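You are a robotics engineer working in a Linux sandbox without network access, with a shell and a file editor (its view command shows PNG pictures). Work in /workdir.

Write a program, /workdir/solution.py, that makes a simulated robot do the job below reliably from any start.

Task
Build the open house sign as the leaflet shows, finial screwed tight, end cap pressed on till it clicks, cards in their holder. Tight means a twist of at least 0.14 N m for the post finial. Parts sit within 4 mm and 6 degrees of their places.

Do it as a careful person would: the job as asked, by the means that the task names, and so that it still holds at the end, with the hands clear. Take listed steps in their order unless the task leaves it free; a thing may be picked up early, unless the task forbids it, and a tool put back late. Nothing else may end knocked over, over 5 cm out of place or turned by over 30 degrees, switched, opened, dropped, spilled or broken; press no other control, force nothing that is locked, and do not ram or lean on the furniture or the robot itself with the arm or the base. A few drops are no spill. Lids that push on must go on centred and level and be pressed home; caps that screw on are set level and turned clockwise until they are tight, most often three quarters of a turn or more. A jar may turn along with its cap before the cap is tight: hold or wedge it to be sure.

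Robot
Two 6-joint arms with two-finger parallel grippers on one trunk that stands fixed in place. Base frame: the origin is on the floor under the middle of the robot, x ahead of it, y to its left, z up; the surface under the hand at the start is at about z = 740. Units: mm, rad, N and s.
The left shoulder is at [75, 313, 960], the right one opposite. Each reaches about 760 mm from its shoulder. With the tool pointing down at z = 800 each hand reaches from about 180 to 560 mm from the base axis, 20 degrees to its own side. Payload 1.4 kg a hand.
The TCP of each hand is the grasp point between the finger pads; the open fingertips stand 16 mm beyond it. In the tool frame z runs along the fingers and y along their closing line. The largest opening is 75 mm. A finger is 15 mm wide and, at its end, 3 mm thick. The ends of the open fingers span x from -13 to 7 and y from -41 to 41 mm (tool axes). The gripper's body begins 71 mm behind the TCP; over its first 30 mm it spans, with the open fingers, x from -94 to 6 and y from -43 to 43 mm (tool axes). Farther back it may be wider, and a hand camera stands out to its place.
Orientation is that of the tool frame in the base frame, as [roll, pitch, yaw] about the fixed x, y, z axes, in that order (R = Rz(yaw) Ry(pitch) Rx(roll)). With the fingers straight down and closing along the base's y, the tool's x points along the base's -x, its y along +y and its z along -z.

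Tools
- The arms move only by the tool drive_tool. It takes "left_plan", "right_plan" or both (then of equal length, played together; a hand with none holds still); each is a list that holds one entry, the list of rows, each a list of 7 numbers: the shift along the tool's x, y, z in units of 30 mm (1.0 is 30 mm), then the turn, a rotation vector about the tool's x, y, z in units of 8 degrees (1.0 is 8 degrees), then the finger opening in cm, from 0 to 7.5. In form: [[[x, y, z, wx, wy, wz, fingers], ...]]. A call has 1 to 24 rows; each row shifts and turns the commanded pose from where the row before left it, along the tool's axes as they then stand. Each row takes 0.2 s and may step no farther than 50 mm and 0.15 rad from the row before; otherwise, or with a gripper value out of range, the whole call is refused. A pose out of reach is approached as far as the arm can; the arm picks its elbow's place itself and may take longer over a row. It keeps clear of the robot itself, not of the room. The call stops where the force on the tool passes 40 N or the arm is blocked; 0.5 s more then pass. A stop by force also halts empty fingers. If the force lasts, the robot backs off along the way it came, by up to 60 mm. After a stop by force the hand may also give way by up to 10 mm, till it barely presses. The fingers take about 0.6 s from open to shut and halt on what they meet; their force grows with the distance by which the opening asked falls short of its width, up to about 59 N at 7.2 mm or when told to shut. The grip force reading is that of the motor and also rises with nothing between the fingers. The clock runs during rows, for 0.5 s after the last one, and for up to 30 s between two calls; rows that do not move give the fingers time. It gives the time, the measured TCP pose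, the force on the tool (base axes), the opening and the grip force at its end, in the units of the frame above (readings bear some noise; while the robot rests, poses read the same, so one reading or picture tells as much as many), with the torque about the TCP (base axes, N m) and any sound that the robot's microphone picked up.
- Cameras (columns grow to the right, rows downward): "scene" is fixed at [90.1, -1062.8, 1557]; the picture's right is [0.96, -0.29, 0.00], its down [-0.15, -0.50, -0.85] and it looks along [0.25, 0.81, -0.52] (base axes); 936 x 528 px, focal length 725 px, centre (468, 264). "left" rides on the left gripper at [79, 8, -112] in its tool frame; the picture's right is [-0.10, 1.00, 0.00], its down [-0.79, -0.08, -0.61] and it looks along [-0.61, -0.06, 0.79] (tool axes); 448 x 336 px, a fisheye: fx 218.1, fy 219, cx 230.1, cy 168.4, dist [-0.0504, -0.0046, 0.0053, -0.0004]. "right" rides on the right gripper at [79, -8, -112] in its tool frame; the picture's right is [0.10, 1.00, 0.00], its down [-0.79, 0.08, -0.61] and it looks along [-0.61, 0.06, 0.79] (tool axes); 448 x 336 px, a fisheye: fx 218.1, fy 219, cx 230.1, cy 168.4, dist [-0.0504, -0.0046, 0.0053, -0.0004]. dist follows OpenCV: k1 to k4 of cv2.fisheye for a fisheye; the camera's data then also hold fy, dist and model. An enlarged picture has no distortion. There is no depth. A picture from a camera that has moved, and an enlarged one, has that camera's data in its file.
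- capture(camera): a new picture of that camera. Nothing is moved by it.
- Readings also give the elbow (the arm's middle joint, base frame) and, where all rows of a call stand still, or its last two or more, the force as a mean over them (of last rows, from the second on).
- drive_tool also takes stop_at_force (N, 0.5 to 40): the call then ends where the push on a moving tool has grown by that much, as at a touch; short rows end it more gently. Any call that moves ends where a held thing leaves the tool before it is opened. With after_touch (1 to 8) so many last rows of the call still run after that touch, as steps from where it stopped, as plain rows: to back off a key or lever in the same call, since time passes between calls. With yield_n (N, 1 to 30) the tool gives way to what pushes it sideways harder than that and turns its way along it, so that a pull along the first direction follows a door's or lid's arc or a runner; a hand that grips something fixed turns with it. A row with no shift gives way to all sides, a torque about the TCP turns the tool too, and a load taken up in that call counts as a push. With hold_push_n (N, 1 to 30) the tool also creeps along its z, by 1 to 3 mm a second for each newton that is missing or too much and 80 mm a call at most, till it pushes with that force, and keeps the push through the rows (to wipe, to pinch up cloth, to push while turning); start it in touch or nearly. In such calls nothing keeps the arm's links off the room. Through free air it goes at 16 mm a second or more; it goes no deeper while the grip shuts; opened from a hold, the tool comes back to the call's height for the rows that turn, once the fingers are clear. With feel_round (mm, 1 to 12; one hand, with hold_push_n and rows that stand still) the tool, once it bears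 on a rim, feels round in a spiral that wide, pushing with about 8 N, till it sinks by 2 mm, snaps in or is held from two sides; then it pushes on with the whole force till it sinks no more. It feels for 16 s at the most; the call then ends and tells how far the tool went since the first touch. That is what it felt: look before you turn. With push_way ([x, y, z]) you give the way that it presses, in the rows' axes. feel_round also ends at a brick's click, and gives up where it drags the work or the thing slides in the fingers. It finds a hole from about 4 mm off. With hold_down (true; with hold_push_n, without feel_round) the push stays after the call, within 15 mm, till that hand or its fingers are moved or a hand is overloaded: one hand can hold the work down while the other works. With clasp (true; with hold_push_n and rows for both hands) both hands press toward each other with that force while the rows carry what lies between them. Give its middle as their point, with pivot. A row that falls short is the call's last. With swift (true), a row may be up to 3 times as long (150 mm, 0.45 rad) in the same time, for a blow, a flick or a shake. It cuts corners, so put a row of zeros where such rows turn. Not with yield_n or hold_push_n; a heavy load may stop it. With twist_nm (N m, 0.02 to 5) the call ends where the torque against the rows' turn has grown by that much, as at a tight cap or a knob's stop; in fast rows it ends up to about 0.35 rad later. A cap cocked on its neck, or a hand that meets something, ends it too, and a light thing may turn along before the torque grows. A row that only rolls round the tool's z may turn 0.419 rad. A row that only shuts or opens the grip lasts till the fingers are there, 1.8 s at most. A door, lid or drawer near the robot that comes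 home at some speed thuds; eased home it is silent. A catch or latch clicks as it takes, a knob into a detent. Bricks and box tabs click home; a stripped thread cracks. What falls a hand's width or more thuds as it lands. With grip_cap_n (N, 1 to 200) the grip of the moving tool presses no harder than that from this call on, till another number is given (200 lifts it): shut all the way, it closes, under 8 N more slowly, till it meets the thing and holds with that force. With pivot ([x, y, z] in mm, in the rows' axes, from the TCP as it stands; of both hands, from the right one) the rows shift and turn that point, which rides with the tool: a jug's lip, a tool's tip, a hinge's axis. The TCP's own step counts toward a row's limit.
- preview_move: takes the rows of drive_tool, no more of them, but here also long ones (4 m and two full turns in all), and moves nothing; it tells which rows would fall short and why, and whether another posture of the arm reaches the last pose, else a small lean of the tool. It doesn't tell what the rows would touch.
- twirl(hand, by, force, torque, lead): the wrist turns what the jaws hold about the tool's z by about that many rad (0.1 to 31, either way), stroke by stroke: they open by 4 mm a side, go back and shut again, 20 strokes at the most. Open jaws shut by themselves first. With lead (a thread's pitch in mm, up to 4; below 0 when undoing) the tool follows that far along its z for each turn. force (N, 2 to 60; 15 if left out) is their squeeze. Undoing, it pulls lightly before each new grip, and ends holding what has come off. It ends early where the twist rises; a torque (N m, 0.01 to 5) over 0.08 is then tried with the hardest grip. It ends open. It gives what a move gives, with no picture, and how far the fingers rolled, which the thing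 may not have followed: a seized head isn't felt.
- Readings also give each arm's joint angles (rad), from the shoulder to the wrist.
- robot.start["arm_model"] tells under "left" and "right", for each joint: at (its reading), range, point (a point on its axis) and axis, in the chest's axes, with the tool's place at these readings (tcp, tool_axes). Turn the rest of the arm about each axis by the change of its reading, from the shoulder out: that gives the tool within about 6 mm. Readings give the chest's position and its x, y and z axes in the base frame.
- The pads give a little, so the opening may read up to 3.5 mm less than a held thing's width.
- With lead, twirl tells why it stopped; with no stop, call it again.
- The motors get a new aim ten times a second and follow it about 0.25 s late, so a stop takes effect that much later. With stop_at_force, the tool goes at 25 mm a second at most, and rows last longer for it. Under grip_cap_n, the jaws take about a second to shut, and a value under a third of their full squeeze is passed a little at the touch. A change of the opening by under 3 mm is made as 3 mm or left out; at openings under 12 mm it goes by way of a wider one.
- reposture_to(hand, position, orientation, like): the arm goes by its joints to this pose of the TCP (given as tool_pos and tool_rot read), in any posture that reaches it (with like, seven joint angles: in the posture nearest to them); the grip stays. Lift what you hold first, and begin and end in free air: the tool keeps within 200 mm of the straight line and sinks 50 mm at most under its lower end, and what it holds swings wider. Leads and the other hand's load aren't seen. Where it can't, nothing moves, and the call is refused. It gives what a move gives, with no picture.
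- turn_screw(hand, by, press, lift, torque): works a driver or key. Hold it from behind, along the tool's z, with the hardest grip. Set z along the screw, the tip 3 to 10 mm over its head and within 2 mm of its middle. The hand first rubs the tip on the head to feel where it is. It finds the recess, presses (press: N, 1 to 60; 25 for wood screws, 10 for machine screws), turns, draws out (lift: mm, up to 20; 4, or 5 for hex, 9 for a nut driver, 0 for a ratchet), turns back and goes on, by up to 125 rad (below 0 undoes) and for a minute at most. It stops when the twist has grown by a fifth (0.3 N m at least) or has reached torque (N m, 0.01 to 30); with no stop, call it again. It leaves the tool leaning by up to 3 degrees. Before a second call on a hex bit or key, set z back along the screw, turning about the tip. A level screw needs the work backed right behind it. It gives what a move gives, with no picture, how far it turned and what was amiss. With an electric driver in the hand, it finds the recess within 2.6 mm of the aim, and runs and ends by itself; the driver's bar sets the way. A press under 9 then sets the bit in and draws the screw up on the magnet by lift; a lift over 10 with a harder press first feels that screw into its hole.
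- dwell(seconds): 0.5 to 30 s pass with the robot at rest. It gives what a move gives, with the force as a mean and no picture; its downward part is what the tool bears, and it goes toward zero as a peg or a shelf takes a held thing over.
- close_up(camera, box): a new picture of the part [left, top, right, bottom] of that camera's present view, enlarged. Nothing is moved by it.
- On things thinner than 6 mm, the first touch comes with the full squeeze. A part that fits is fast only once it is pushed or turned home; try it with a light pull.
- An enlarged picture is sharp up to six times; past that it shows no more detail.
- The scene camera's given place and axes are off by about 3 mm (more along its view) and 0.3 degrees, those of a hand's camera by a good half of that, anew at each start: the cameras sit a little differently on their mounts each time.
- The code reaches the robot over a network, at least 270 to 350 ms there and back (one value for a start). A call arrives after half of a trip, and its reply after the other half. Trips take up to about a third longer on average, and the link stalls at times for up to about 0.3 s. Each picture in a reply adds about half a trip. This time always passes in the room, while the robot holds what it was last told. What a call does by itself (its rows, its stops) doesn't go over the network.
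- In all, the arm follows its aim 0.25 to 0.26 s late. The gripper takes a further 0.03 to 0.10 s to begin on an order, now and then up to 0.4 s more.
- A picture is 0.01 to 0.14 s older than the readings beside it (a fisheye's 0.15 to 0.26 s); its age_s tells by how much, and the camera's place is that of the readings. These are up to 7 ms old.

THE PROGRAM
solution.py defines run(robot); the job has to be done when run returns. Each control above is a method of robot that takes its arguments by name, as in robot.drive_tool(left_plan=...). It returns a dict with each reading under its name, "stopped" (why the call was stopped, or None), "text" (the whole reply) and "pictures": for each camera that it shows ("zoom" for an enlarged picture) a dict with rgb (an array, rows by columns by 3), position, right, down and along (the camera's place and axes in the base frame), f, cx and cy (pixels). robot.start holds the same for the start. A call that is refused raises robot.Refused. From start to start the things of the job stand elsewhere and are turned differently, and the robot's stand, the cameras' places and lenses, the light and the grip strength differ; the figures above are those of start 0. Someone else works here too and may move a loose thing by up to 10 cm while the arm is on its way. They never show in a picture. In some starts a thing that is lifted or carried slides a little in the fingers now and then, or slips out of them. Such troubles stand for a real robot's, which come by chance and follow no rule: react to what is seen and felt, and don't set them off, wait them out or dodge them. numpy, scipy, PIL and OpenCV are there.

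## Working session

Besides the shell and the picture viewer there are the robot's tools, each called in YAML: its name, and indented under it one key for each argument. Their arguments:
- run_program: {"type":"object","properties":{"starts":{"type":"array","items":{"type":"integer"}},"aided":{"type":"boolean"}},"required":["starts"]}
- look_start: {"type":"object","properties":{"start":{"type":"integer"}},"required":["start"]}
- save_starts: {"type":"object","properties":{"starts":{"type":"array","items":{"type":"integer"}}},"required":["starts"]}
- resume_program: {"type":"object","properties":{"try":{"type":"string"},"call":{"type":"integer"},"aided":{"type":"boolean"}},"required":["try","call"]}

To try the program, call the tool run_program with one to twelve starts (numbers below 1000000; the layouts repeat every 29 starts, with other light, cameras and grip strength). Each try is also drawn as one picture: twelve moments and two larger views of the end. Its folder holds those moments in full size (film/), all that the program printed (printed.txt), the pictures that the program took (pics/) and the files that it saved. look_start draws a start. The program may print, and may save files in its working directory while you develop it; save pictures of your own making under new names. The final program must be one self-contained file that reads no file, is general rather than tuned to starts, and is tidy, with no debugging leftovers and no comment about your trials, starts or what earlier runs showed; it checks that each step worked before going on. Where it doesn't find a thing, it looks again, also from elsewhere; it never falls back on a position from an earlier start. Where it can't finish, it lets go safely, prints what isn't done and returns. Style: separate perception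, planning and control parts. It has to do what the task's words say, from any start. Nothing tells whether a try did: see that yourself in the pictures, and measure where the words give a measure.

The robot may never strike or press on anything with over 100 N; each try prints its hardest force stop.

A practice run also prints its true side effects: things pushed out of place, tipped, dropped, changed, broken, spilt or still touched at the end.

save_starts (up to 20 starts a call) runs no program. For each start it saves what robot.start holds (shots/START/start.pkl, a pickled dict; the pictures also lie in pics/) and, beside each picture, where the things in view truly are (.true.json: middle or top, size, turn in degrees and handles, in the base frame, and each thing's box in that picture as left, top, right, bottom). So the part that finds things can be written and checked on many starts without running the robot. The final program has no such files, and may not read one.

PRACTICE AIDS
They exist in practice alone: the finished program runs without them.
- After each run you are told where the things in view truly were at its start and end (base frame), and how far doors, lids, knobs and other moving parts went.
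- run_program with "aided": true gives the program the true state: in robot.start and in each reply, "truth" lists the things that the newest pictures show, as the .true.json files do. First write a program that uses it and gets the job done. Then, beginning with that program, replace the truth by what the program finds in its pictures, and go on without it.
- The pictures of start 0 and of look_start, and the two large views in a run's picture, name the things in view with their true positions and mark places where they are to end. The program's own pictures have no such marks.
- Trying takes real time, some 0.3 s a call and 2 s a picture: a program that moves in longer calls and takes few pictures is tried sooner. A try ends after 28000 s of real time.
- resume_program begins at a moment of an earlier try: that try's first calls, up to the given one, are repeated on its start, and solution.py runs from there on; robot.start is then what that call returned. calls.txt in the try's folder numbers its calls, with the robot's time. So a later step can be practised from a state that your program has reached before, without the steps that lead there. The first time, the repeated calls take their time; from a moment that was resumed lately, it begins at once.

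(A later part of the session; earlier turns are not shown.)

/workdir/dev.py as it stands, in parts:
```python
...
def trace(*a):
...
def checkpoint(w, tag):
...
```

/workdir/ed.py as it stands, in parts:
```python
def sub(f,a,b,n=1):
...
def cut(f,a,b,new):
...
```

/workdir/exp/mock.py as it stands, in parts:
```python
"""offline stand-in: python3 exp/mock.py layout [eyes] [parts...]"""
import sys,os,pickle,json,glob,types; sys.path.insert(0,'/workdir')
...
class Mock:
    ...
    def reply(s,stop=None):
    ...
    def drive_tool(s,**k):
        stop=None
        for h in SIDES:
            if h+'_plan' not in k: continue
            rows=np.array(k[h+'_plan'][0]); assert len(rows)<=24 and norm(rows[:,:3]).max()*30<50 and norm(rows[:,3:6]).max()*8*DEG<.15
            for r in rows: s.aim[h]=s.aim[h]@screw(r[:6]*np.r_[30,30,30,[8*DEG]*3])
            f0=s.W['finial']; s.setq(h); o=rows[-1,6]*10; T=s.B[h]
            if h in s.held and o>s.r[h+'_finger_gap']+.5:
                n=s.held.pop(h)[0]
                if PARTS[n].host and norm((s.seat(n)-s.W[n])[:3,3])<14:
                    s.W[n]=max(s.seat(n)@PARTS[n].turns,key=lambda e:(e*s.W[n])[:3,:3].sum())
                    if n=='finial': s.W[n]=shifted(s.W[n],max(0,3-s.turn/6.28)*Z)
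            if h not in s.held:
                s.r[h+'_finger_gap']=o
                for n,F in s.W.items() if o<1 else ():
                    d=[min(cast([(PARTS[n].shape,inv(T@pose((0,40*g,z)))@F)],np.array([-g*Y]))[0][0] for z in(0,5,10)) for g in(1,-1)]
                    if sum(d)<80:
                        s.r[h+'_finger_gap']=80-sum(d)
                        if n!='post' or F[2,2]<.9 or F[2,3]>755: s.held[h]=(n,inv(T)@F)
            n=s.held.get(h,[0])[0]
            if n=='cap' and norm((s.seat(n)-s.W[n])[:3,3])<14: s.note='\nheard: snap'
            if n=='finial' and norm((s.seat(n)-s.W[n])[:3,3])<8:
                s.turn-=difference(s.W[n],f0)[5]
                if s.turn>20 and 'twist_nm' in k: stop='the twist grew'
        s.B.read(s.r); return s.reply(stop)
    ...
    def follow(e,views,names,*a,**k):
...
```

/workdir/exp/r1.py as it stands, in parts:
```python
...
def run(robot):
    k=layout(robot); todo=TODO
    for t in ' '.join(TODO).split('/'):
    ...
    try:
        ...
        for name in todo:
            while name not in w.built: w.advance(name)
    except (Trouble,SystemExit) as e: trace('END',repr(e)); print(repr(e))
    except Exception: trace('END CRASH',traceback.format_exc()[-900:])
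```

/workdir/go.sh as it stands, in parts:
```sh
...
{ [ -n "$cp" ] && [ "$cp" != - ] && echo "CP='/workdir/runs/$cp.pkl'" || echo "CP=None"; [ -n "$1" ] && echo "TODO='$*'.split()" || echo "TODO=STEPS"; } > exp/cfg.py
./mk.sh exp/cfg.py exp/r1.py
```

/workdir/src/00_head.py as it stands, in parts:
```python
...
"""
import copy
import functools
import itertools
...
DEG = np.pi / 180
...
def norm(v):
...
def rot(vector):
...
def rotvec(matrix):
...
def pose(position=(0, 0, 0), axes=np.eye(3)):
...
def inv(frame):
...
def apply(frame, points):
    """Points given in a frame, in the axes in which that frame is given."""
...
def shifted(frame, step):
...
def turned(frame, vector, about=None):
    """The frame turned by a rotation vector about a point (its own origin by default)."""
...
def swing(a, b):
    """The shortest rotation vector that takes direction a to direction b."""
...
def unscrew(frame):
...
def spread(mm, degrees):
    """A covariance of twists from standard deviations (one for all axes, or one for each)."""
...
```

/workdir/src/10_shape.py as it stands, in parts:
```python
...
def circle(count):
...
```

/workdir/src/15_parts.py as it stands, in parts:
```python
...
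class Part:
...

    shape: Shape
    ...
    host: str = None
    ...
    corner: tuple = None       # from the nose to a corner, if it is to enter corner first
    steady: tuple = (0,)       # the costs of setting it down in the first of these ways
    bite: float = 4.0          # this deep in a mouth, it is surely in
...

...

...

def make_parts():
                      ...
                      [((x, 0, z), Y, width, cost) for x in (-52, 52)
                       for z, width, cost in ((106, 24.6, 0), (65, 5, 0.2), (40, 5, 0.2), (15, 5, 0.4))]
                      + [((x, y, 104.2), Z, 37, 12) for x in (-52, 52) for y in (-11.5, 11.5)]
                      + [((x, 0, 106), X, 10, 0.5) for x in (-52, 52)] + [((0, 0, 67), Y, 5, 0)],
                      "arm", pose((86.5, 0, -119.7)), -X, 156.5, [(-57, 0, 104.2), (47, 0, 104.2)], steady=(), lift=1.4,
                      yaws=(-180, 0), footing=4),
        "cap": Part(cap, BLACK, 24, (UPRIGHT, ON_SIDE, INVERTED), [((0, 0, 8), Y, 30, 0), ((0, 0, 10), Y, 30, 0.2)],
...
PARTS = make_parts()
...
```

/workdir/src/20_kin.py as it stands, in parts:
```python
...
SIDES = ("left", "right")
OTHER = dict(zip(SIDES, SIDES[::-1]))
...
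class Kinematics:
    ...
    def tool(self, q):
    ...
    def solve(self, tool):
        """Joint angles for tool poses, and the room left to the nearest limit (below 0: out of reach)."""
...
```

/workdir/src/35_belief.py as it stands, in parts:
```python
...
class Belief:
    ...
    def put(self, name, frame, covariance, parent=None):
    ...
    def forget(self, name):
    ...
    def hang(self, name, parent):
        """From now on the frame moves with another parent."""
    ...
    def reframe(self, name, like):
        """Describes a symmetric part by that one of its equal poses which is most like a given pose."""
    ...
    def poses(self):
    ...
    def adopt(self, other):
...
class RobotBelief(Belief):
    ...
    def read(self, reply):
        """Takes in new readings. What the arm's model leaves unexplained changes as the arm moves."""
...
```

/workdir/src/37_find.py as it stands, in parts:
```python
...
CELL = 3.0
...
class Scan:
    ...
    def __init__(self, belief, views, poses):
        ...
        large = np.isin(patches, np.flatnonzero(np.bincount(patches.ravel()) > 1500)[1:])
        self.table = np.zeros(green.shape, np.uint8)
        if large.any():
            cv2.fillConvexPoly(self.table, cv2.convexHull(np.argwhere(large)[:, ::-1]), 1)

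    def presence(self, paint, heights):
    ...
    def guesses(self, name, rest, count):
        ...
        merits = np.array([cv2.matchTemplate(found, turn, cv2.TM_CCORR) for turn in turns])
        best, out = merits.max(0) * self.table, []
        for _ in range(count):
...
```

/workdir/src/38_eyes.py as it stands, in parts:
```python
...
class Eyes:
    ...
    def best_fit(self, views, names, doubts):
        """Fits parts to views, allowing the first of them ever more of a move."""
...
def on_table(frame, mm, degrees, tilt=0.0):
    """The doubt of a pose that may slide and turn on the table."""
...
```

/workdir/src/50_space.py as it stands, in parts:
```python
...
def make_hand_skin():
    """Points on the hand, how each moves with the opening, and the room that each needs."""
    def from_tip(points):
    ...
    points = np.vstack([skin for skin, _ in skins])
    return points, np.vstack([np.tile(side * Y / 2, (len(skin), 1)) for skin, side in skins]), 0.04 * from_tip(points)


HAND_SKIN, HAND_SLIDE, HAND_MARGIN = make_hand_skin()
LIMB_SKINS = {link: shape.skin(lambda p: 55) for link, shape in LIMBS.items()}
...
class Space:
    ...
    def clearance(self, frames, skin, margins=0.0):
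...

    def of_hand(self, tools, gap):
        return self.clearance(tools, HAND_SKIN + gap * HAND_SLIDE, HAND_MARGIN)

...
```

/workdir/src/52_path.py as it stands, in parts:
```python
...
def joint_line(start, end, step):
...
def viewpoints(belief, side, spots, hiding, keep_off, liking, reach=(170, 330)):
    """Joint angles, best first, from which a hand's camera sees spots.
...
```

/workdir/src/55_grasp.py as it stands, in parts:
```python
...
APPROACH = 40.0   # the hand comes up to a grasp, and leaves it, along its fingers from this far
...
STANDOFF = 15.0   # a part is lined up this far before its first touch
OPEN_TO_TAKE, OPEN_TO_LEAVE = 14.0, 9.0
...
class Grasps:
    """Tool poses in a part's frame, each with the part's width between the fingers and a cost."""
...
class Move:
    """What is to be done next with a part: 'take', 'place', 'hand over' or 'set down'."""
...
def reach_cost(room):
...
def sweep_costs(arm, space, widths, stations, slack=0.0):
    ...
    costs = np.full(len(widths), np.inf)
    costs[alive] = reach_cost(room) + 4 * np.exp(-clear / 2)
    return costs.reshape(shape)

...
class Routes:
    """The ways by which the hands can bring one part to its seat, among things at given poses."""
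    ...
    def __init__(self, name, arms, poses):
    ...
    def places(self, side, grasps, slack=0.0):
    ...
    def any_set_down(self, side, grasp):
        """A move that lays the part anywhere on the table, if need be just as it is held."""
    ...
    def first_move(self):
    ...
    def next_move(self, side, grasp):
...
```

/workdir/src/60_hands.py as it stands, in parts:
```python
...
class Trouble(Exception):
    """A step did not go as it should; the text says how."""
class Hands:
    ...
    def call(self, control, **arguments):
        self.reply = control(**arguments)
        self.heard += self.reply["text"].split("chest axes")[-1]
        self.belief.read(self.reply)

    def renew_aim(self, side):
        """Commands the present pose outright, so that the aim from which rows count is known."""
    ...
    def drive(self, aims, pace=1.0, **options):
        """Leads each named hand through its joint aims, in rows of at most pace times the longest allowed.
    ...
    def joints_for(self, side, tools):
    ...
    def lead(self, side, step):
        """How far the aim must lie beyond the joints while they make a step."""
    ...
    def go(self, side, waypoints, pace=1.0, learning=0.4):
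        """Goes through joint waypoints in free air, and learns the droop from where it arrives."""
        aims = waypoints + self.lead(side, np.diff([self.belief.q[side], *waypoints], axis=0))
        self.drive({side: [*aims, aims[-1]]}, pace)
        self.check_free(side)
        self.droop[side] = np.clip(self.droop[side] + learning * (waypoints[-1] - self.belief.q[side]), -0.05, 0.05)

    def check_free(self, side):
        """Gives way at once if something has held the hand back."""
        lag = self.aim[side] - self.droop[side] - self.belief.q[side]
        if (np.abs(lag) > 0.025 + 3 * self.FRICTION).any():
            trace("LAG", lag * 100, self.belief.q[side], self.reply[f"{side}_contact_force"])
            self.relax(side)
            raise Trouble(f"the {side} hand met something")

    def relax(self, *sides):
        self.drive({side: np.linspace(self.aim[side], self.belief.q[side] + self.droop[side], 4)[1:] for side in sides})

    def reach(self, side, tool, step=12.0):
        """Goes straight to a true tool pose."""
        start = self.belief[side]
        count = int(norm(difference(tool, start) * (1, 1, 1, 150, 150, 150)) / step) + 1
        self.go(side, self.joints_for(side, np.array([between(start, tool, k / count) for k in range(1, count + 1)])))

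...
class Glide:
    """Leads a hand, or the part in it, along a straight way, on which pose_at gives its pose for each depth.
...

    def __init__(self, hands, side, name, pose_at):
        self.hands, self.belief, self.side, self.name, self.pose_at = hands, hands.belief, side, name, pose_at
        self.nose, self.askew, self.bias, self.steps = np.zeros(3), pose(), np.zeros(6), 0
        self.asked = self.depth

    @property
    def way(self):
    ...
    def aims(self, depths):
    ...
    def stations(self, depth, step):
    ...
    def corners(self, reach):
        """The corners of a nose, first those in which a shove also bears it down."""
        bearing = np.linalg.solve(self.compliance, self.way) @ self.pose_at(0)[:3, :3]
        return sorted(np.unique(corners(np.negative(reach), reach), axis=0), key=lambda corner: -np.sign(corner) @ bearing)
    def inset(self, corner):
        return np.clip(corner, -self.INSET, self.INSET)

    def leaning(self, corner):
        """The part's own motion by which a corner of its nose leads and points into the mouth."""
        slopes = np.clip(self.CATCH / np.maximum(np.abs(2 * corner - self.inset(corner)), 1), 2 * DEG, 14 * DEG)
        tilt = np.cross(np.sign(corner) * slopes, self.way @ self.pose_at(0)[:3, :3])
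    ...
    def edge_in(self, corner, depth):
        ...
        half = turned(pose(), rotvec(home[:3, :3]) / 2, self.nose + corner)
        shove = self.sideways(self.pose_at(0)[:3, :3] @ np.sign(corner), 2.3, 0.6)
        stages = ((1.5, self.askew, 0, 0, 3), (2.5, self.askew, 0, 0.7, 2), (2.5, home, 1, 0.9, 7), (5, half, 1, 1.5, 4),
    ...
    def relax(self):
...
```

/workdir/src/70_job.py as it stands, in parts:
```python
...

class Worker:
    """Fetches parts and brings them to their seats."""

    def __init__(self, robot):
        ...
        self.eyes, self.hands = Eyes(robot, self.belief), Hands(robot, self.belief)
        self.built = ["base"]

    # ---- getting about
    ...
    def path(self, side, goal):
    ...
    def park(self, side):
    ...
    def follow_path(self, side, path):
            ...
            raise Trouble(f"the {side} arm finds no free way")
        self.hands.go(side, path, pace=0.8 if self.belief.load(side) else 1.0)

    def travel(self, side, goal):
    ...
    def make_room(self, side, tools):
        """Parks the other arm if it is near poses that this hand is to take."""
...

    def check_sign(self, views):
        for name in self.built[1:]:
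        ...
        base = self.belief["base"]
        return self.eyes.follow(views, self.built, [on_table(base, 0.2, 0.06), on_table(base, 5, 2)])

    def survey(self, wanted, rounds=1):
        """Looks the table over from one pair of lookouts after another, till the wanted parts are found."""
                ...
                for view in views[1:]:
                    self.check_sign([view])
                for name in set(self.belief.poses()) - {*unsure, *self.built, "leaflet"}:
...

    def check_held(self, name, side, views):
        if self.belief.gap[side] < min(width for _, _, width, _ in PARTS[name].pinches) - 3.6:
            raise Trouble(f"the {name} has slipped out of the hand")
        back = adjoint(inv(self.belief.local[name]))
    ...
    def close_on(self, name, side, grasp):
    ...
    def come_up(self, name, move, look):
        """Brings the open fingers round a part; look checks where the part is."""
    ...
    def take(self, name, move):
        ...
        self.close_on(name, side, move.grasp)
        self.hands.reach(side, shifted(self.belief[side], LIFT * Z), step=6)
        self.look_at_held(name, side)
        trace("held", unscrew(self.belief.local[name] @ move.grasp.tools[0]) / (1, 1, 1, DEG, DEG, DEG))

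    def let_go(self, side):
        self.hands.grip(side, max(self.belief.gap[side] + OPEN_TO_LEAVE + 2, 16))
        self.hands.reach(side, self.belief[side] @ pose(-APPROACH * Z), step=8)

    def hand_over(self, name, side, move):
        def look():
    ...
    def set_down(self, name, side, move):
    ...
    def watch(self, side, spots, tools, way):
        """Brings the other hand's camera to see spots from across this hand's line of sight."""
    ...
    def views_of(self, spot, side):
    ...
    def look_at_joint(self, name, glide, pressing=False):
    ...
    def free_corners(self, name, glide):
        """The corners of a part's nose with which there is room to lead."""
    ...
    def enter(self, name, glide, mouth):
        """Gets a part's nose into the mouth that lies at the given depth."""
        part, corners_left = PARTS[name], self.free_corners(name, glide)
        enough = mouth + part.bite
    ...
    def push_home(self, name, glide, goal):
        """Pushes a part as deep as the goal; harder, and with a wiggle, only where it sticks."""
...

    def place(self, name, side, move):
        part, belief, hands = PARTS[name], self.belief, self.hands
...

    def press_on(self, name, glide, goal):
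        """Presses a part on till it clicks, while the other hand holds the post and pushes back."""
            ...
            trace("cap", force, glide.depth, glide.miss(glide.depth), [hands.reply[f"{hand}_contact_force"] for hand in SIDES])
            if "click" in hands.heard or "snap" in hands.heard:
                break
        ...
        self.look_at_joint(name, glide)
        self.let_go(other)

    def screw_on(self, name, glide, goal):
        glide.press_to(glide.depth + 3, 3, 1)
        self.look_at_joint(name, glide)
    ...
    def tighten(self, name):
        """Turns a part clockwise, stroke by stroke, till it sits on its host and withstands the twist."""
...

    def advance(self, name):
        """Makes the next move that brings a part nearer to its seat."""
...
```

```bash
cd /workdir && cat > /tmp/e.py <<'E'
from ed import *
f='src/37_find.py'
sub(f,"""        self.table = np.zeros(green.shape, np.uint8)
        if large.any():
            cv2.fillConvexPoly(self.table, cv2.convexHull(np.argwhere(large)[:, ::-1]), 1)
""","""        beyond = np.ones(green.shape, np.uint8)
        if large.any():
            cv2.fillConvexPoly(beyond, cv2.convexHull(np.argwhere(large)[:, ::-1]), 0)
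        self.off_table = CELL * ndimage.distance_transform_edt(beyond)
""")
sub(f,"merits.max(0) * self.table","merits.max(0) * (self.off_table < part.shape.radius / 4)")
f='src/15_parts.py'
sub(f,"    steady: tuple","    hollow: bool = False       # the nose goes round its host, not into it\n    steady: tuple")
sub(f,"(47, 0, 104.2)], steady=(), lift=1.4,\n                      ","(47, 0, 104.2)], (0, 8, 14), True,\n                      steady=(), lift=1.4, ")
sub(f,"((106, 24.6, 0), (65, 5, 0.2), (40, 5, 0.2), (15, 5, 0.4))","((106, 24.6, 0), (68, 5, 0.6), (40, 5, 1.5), (15, 5, 2.5))")
sub(f,"-39.8","-37.5",0)
f='src/50_space.py'
sub(f,"""    def of_hand(self, tools, gap):
        return self.clearance(tools, HAND_SKIN + gap * HAND_SLIDE, HAND_MARGIN)""",'''    def of_hand(self, tools, gap, swing=0.04):
        """The clearance of a hand that may be turned by an angle about its fingertips."""
        return self.clearance(tools, HAND_SKIN + gap * HAND_SLIDE, swing * HAND_LEVERS)''')
sub(f,", 0.04 * from_tip(points)",", from_tip(points)")
sub(f,"HAND_SLIDE, HAND_MARGIN =","HAND_SLIDE, HAND_LEVERS =")
sub(f,"and the room that each needs","and how far each is from the fingertips")
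sub(f,"swing","sway",0)
f='src/55_grasp.py'
sub(f,"""    costs[alive] = reach_cost(room) + 4 * np.exp(-clear / 2)
""","""    swaying = np.min([space.of_hand(tools.reshape(-1, 4, 4)[alive], 20, 0.17) for tools, _ in stations[::3]], 0)
    costs[alive] = reach_cost(room) + 4 * np.exp(-clear / 2) + 0.25 * np.maximum(-swaying, 0)
""")
f='src/60_hands.py'
cut(f,"        aims = waypoints + self.lead","    def relax(self, *sides)",'''        aims = waypoints + self.lead(side, np.diff([self.belief.q[side], *waypoints], axis=0))
        self.drive({side: [*aims, aims[-1]]}, pace)
        if self.lags(side) and norm(self.reply[f"{side}_contact_force"]) < 12:
            self.renew_aim(side)
            self.drive({side: [aims[-1]] * 2}, 0.3)
        self.check_free(side)
        self.droop[side] = np.clip(self.droop[side] + learning * (waypoints[-1] - self.belief.q[side]), -0.05, 0.05)

    def lags(self, side):
        lag = self.aim[side] - self.droop[side] - self.belief.q[side]
        if (np.abs(lag) > 0.025 + 3 * self.FRICTION).any():
            trace("LAG", lag * 100, self.belief.q[side], self.reply[f"{side}_contact_force"])
        return (np.abs(lag) > 0.025 + 3 * self.FRICTION).any()

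    def check_free(self, side):
        """Gives way at once if something has held the hand back."""
        if self.lags(side):
            self.relax(side)
            raise Trouble(f"the {side} hand met something")

''')
sub(f,"        self.asked = self.depth\n\n    @property","        self.outward = -1 if name in PARTS and PARTS[name].hollow else 1\n        self.asked = self.depth\n\n    @property")
sub(f,"bearing = np.linalg.solve(self.compliance, self.way) @","bearing = self.outward * np.linalg.solve(self.compliance, self.way) @")
sub(f,"        return np.clip(corner, -self.INSET, self.INSET)","        return self.outward * np.clip(corner, -self.INSET, self.INSET)")
sub(f,"np.maximum(np.abs(2 * corner - self.inset(corner)), 1)","np.maximum(2 * np.abs(corner) - np.abs(self.inset(corner)), 1)")
sub(f,"@ np.sign(corner), 2.3, 0.6)","@ np.sign(self.inset(corner)), 2.3, 0.6)")

f='src/70_job.py'
sub(f,'''        self.built = ["base"]
''','''        self.built, self.last_hold = ["base"], None
        self.trail = {side: [] for side in SIDES}  # joint angles by which a hand gets back into free air
''')
sub(f,'''        self.hands.go(side, path, pace=0.8 if self.belief.load(side) else 1.0)
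''','''        self.trail[side] = np.vstack([joint_line(*leg, 40) for leg in zip([self.belief.q[side], *path], path)])
        self.hands.go(side, path, pace=0.8 if self.belief.load(side) else 1.0)
        self.trail[side] = path[-1:]

    def retreat(self, side):
        trail, self.trail[side] = self.trail[side], []
        if len(trail):
            for q in trail[norm(trail - self.belief.q[side]).argmin()::-1][:3]:
                self.hands.reach(side, self.belief.arms[side].tool(q), step=6)
''')
sub(f,'''        return self.eyes.follow(views, self.built, [on_table(base, 0.2, 0.06), on_table(base, 5, 2)])
''','''        sighting = self.eyes.best_fit(views, self.built, [on_table(base, 0.2, 0.06), on_table(base, 5, 2)])
        if sighting.merit > Eyes.SEEN:
            self.belief.adopt(sighting.belief)
        elif strict and sighting.expected > 120 and sighting.found < 0.25:
            raise Trouble("the sign isn't where it was")
''')
sub(f,"def check_sign(self, views):","def check_sign(self, views, strict=True):")
sub(f,"self.check_sign([view])","self.check_sign([view], strict=False)")
sub(f,'''        if self.belief.gap[side] < min(width for _, _, width, _ in PARTS[name].pinches) - 3.6:
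            raise''','''        if self.has_lost(name, side):
            raise''')
sub(f,"    def check_held(",'''    def has_lost(self, name, side):
        return self.belief.gap[side] < min(width for _, _, width, _ in PARTS[name].pinches) - 3.6

    def check_held(''')
sub(f,"LIFT * Z), step=6)\n","LIFT * Z), step=6)\n        self.trail[side] = []\n")
sub(f,"pose(-APPROACH * Z), step=8)\n","pose(-APPROACH * Z), step=8)\n        self.trail[side] = []\n")
sub(f,"part, corners_left = PARTS[name], self.free_corners(name, glide)","part, corners_left = PARTS[name], [] if mouth else self.free_corners(name, glide)")
cut(f,"    def place(self","    def press_on(",'''    def on_way_in(self, name, depth):
        part = PARTS[name]
        return self.belief[part.host] @ shifted(part.seat, (depth - part.travel) * part.way + part.lift * Z)

    def place(self, name, side, move):
        part, belief = PARTS[name], self.belief
        belief.reframe(name, belief[name] @ inv(move.part) @ belief[part.host] @ part.seat)
        way, goal = belief[part.host][:3, :3] @ part.way, part.travel - part.spare
        tools = [self.on_way_in(name, depth) @ inv(belief.local[name]) for depth in (-STANDOFF, goal / 2, goal)]
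        tools.append(tools[-1] @ pose(-APPROACH * Z))
        self.make_room(side, tools)
        self.travel(side, self.hands.joints_for(side, tools[0]))
        mouth = apply(belief[part.host] @ part.seat, part.noses[0]) - way * (part.travel + 4)
        self.watch(side, mouth + 12 * circle(5) @ rot(swing(Z, way)).T, tools, way)
        checkpoint(self, name + " lined up")
        glide = Glide(self.hands, side, name, functools.partial(self.on_way_in, name), part.noses[0])
        self.look_at_joint(name, glide)
        if not np.isfinite(self.routes(name).places(side, self.grasp_in(side), slack=3.5)[0].cost):
            raise Trouble(f"the {name} has turned too far in the hand")
        for glide.nose in np.array(part.noses, float):
            mouth = norm(glide.nose - part.noses[0])
            for station in (mouth / 2.5, mouth - STANDOFF) if mouth else ():
                self.push_home(name, glide, station)
            self.enter(name, glide, mouth)
        self.seat(name, glide)

    def seat(self, name, glide):
        """Brings a part that has entered home, lets go of it and looks whether it stays."""
        part, belief, side = PARTS[name], self.belief, glide.side
        {"cap": self.press_on, "finial": self.set_on}.get(name, self.push_home)(name, glide, part.travel - part.spare)
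        self.last_hold = Move("take", 0, None, side, self.grasp_in(side), belief.gap[side] + OPEN_TO_TAKE)
        trace("released at", unscrew(inv(belief[part.host] @ part.seat) @ belief[name]) / (1, 1, 1, DEG, DEG, DEG))
        belief.put(name, part.seat, spread(1.5, 1), part.host)
        self.let_go(side)
        if not self.inspect(name, side):
            belief.hang(name, None)
            raise Trouble(f"the {name} isn't seen where it was put")

    def inspect(self, name, side):
        """Looks for a part at its seat, if need be from other viewpoints."""
        spots = apply(self.belief[name], PARTS[name].shape.middle) + 20 * (circle(5) + Z)
        for other in (None, side, OTHER[side]):
            if other:
                self.watch(other, spots, [self.belief[other]], Z)
            views = self.views_of(spots.mean(0) - 20 * Z, side)
            self.check_sign(views)
            if self.eyes.follow(views, [name], [spread(0, 0), spread(5, 3)]):
                return True
        return False

    def off_seat(self, name):
        """How far a part is short of its seat, how far beside its way in, and how far turned."""
        part = PARTS[name]
        at = inv(self.belief[part.host]) @ self.belief[name]
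        shift = apply(at, part.shape.middle) - apply(part.seat, part.shape.middle)
        turn = swing(at[:3, 2], part.seat[:3, 2]) if part.round else rotvec((inv(part.seat) @ at @ part.turns)[:, :3, :3])
        return -shift @ part.way, norm(np.cross(shift, part.way)), np.min(norm(turn))

    def reseat(self, name):
        """Takes hold again of a part that was left short of its seat."""
        move = replace(self.last_hold, part=self.belief[name])
        self.come_up(name, move, lambda: self.check_sign(self.views_of(move.part[:3, 3], move.side)))
        self.close_on(name, move.side, move.grasp)
        self.seat(name, Glide(self.hands, move.side, name, functools.partial(self.on_way_in, name), PARTS[name].noses[-1]))

''')
sub(f,"    def screw_on(self","    def set_on(self")
sub(f,'''        self.let_go(other)
''','''        self.let_go(other)
        if not clicked:
            raise Trouble(f"the {name} doesn't click")
''')
sub(f,'''            if "click" in hands.heard or "snap" in hands.heard:''','''            if clicked := "click" in hands.heard or "snap" in hands.heard:''')
cut(f,"    def advance(self",None,'''    # ---- the course of the job

    def routes(self, name):
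        return Routes(name, self.belief.arms, self.belief.poses())

    def grasp_in(self, side):
        return Grasps(inv(self.belief.load(side)[1])[None], np.array([self.belief.gap[side] + 1]), np.zeros(1))

    def advance(self, name):
        """Makes the next move that brings a part nearer to its seat."""
        belief, part, side = self.belief, PARTS[name], self.belief.parent[name]
        short, aside, turn = self.off_seat(name)
        if side in SIDES:
            move = self.routes(name).next_move(side, self.grasp_in(side))
        elif np.hypot(short, aside) < 3.2 and turn < 5.5 * DEG or name == "finial" and short < 8 and aside < 3.2:
            trace("PLACED", name, short, aside, turn / DEG)
            belief.hang(name, part.host)
            return self.built.append(name)
        elif side == part.host:
            trace("MOVE reseat", name, short, aside, turn / DEG)
            return self.reseat(name)
        else:
            move = self.routes(name).first_move()
        trace("MOVE", name, move.kind, side or move.side, move.cost)
        if not np.isfinite(move.cost):
            raise Trouble(f"no way is found to bring the {name} to its place")
        if side is None:
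            self.take(name, move)
        else:
            {"place": self.place, "hand over": self.hand_over, "set down": self.set_down}[move.kind](name, side, move)
        checkpoint(self, name + " " + move.kind)

    def come_clear(self):
        """Gets both hands into free air, the empty one first."""
        for side in sorted(SIDES, key=lambda each: bool(self.belief.load(each))):
            load = self.belief.load(side)
            if load and self.has_lost(load[0], side):
                self.belief.forget(load[0])
            elif not load and self.belief.gap[side] > self.hands.opening[side] + 3:
                self.let_go(side)
            self.retreat(side)

    def install(self, name):
        """Does one step of the leaflet; after a mishap it looks round and goes on from what it finds."""
        for attempt in range(ATTEMPTS):
            try:
                if attempt or not {"base", name} <= {*self.belief.local}:
                    self.come_clear()
                    if missing := {"base", name} & {*self.survey([name])}:
                        raise Trouble(f"the {missing.pop()} isn't found")
                for _ in range(MOVES):
                    self.advance(name) if name not in self.built else None
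                if name in self.built and (name != "finial" or self.tighten(name)):
                    return True
            except Trouble as trouble:
                trace("TROUBLE", trouble)
                print(f"At the {name}: {trouble}.")
        return False

    def stand_down(self):
        """Lays down whatever is still held, and takes the hands away."""
        with contextlib.suppress(Trouble):
            self.come_clear()
        for side in sorted(SIDES, key=lambda each: bool(self.belief.load(each))):
            with contextlib.suppress(Trouble):
                if load := self.belief.load(side):
                    move = self.routes(load[0]).any_set_down(side, self.grasp_in(side))
                    if np.isfinite(move.cost):
                        self.set_down(load[0], side, move)
            with contextlib.suppress(Trouble):
                self.park(side)
''')
sub(f,'''

class Worker:''','''ATTEMPTS, MOVES = 6, 8  # for one step, and for one attempt


class Worker:''')
sub(f,"\nATTEMPTS","ATTEMPTS") if '\n\nATTEMPTS' in open(f).read() else 0
f='src/60_hands.py'
sub(f,"def __init__(self, hands, side, name, pose_at):","def __init__(self, hands, side, name, pose_at, nose=(0, 0, 0)):")
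sub(f,"= np.zeros(3), pose(), np.zeros(6), 0","= np.array(nose, float), pose(), np.zeros(6), 0")
sub(f,"""        self.reply = control(**arguments)
""","""        try:
            self.reply = control(**arguments)
        except self.robot.Refused as refusal:
            raise Trouble(f"a move was refused: {refusal}") from None
""")
sub('src/00_head.py',"import copy\n","import contextlib\nimport copy\n")
sub('exp/r1.py',"            while name not in w.built: w.advance(name)\n","            if not w.install(name): trace('END gave up',name); break\n        w.stand_down()\n")
sub('exp/mock.py',"for z in(0,5,10)) for g","for z in(0,5,10,-3,2,13)) for g")
E
PYTHONPATH=/workdir python3 /tmp/e.py; ./go.sh -; (for k in 0 8; do python3 exp/mock.py $k & done; wait); for k in 0 8; do ./tr.sh mock$k 'MOVE|END|stroke|Error|TROUBLE' | sed 's/MOVE //' | tr '\n' ';'; echo; done
```

```text
At the post: the sign isn't where it was.
At the post: the sign isn't where it was.
At the post: the sign isn't where it was.
At the post: the sign isn't where it was.
At the post: the sign isn't where it was.
At the post: the sign isn't where it was.
At the post: the sign isn't where it was.
At the post: the sign isn't where it was.
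At the post: the sign isn't where it was.
At the post: the sign isn't where it was.
At the post: the sign isn't where it was.
At the post: the sign isn't where it was.
post take left 6.1;post place left 0.7;TROUBLE the sign isn't where it was;post place left 0.7;TROUBLE the sign isn't where it was;post place left 0.7;TROUBLE the sign isn't where it was;post place left 0.7;TROUBLE the sign isn't where it was;post place left 0.7;TROUBLE the sign isn't where it was;post place left 0.7;TROUBLE the sign isn't where it was;END gave up post;
post take left 6.8;post place left 1.5;TROUBLE the sign isn't where it was;post place left 1.1;TROUBLE the sign isn't where it was;post place left 1.1;TROUBLE the sign isn't where it was;post place left 1.1;TROUBLE the sign isn't where it was;post place left 1.1;TROUBLE the sign isn't where it was;post place left 1.1;TROUBLE the sign isn't where it was;END gave up post;
```

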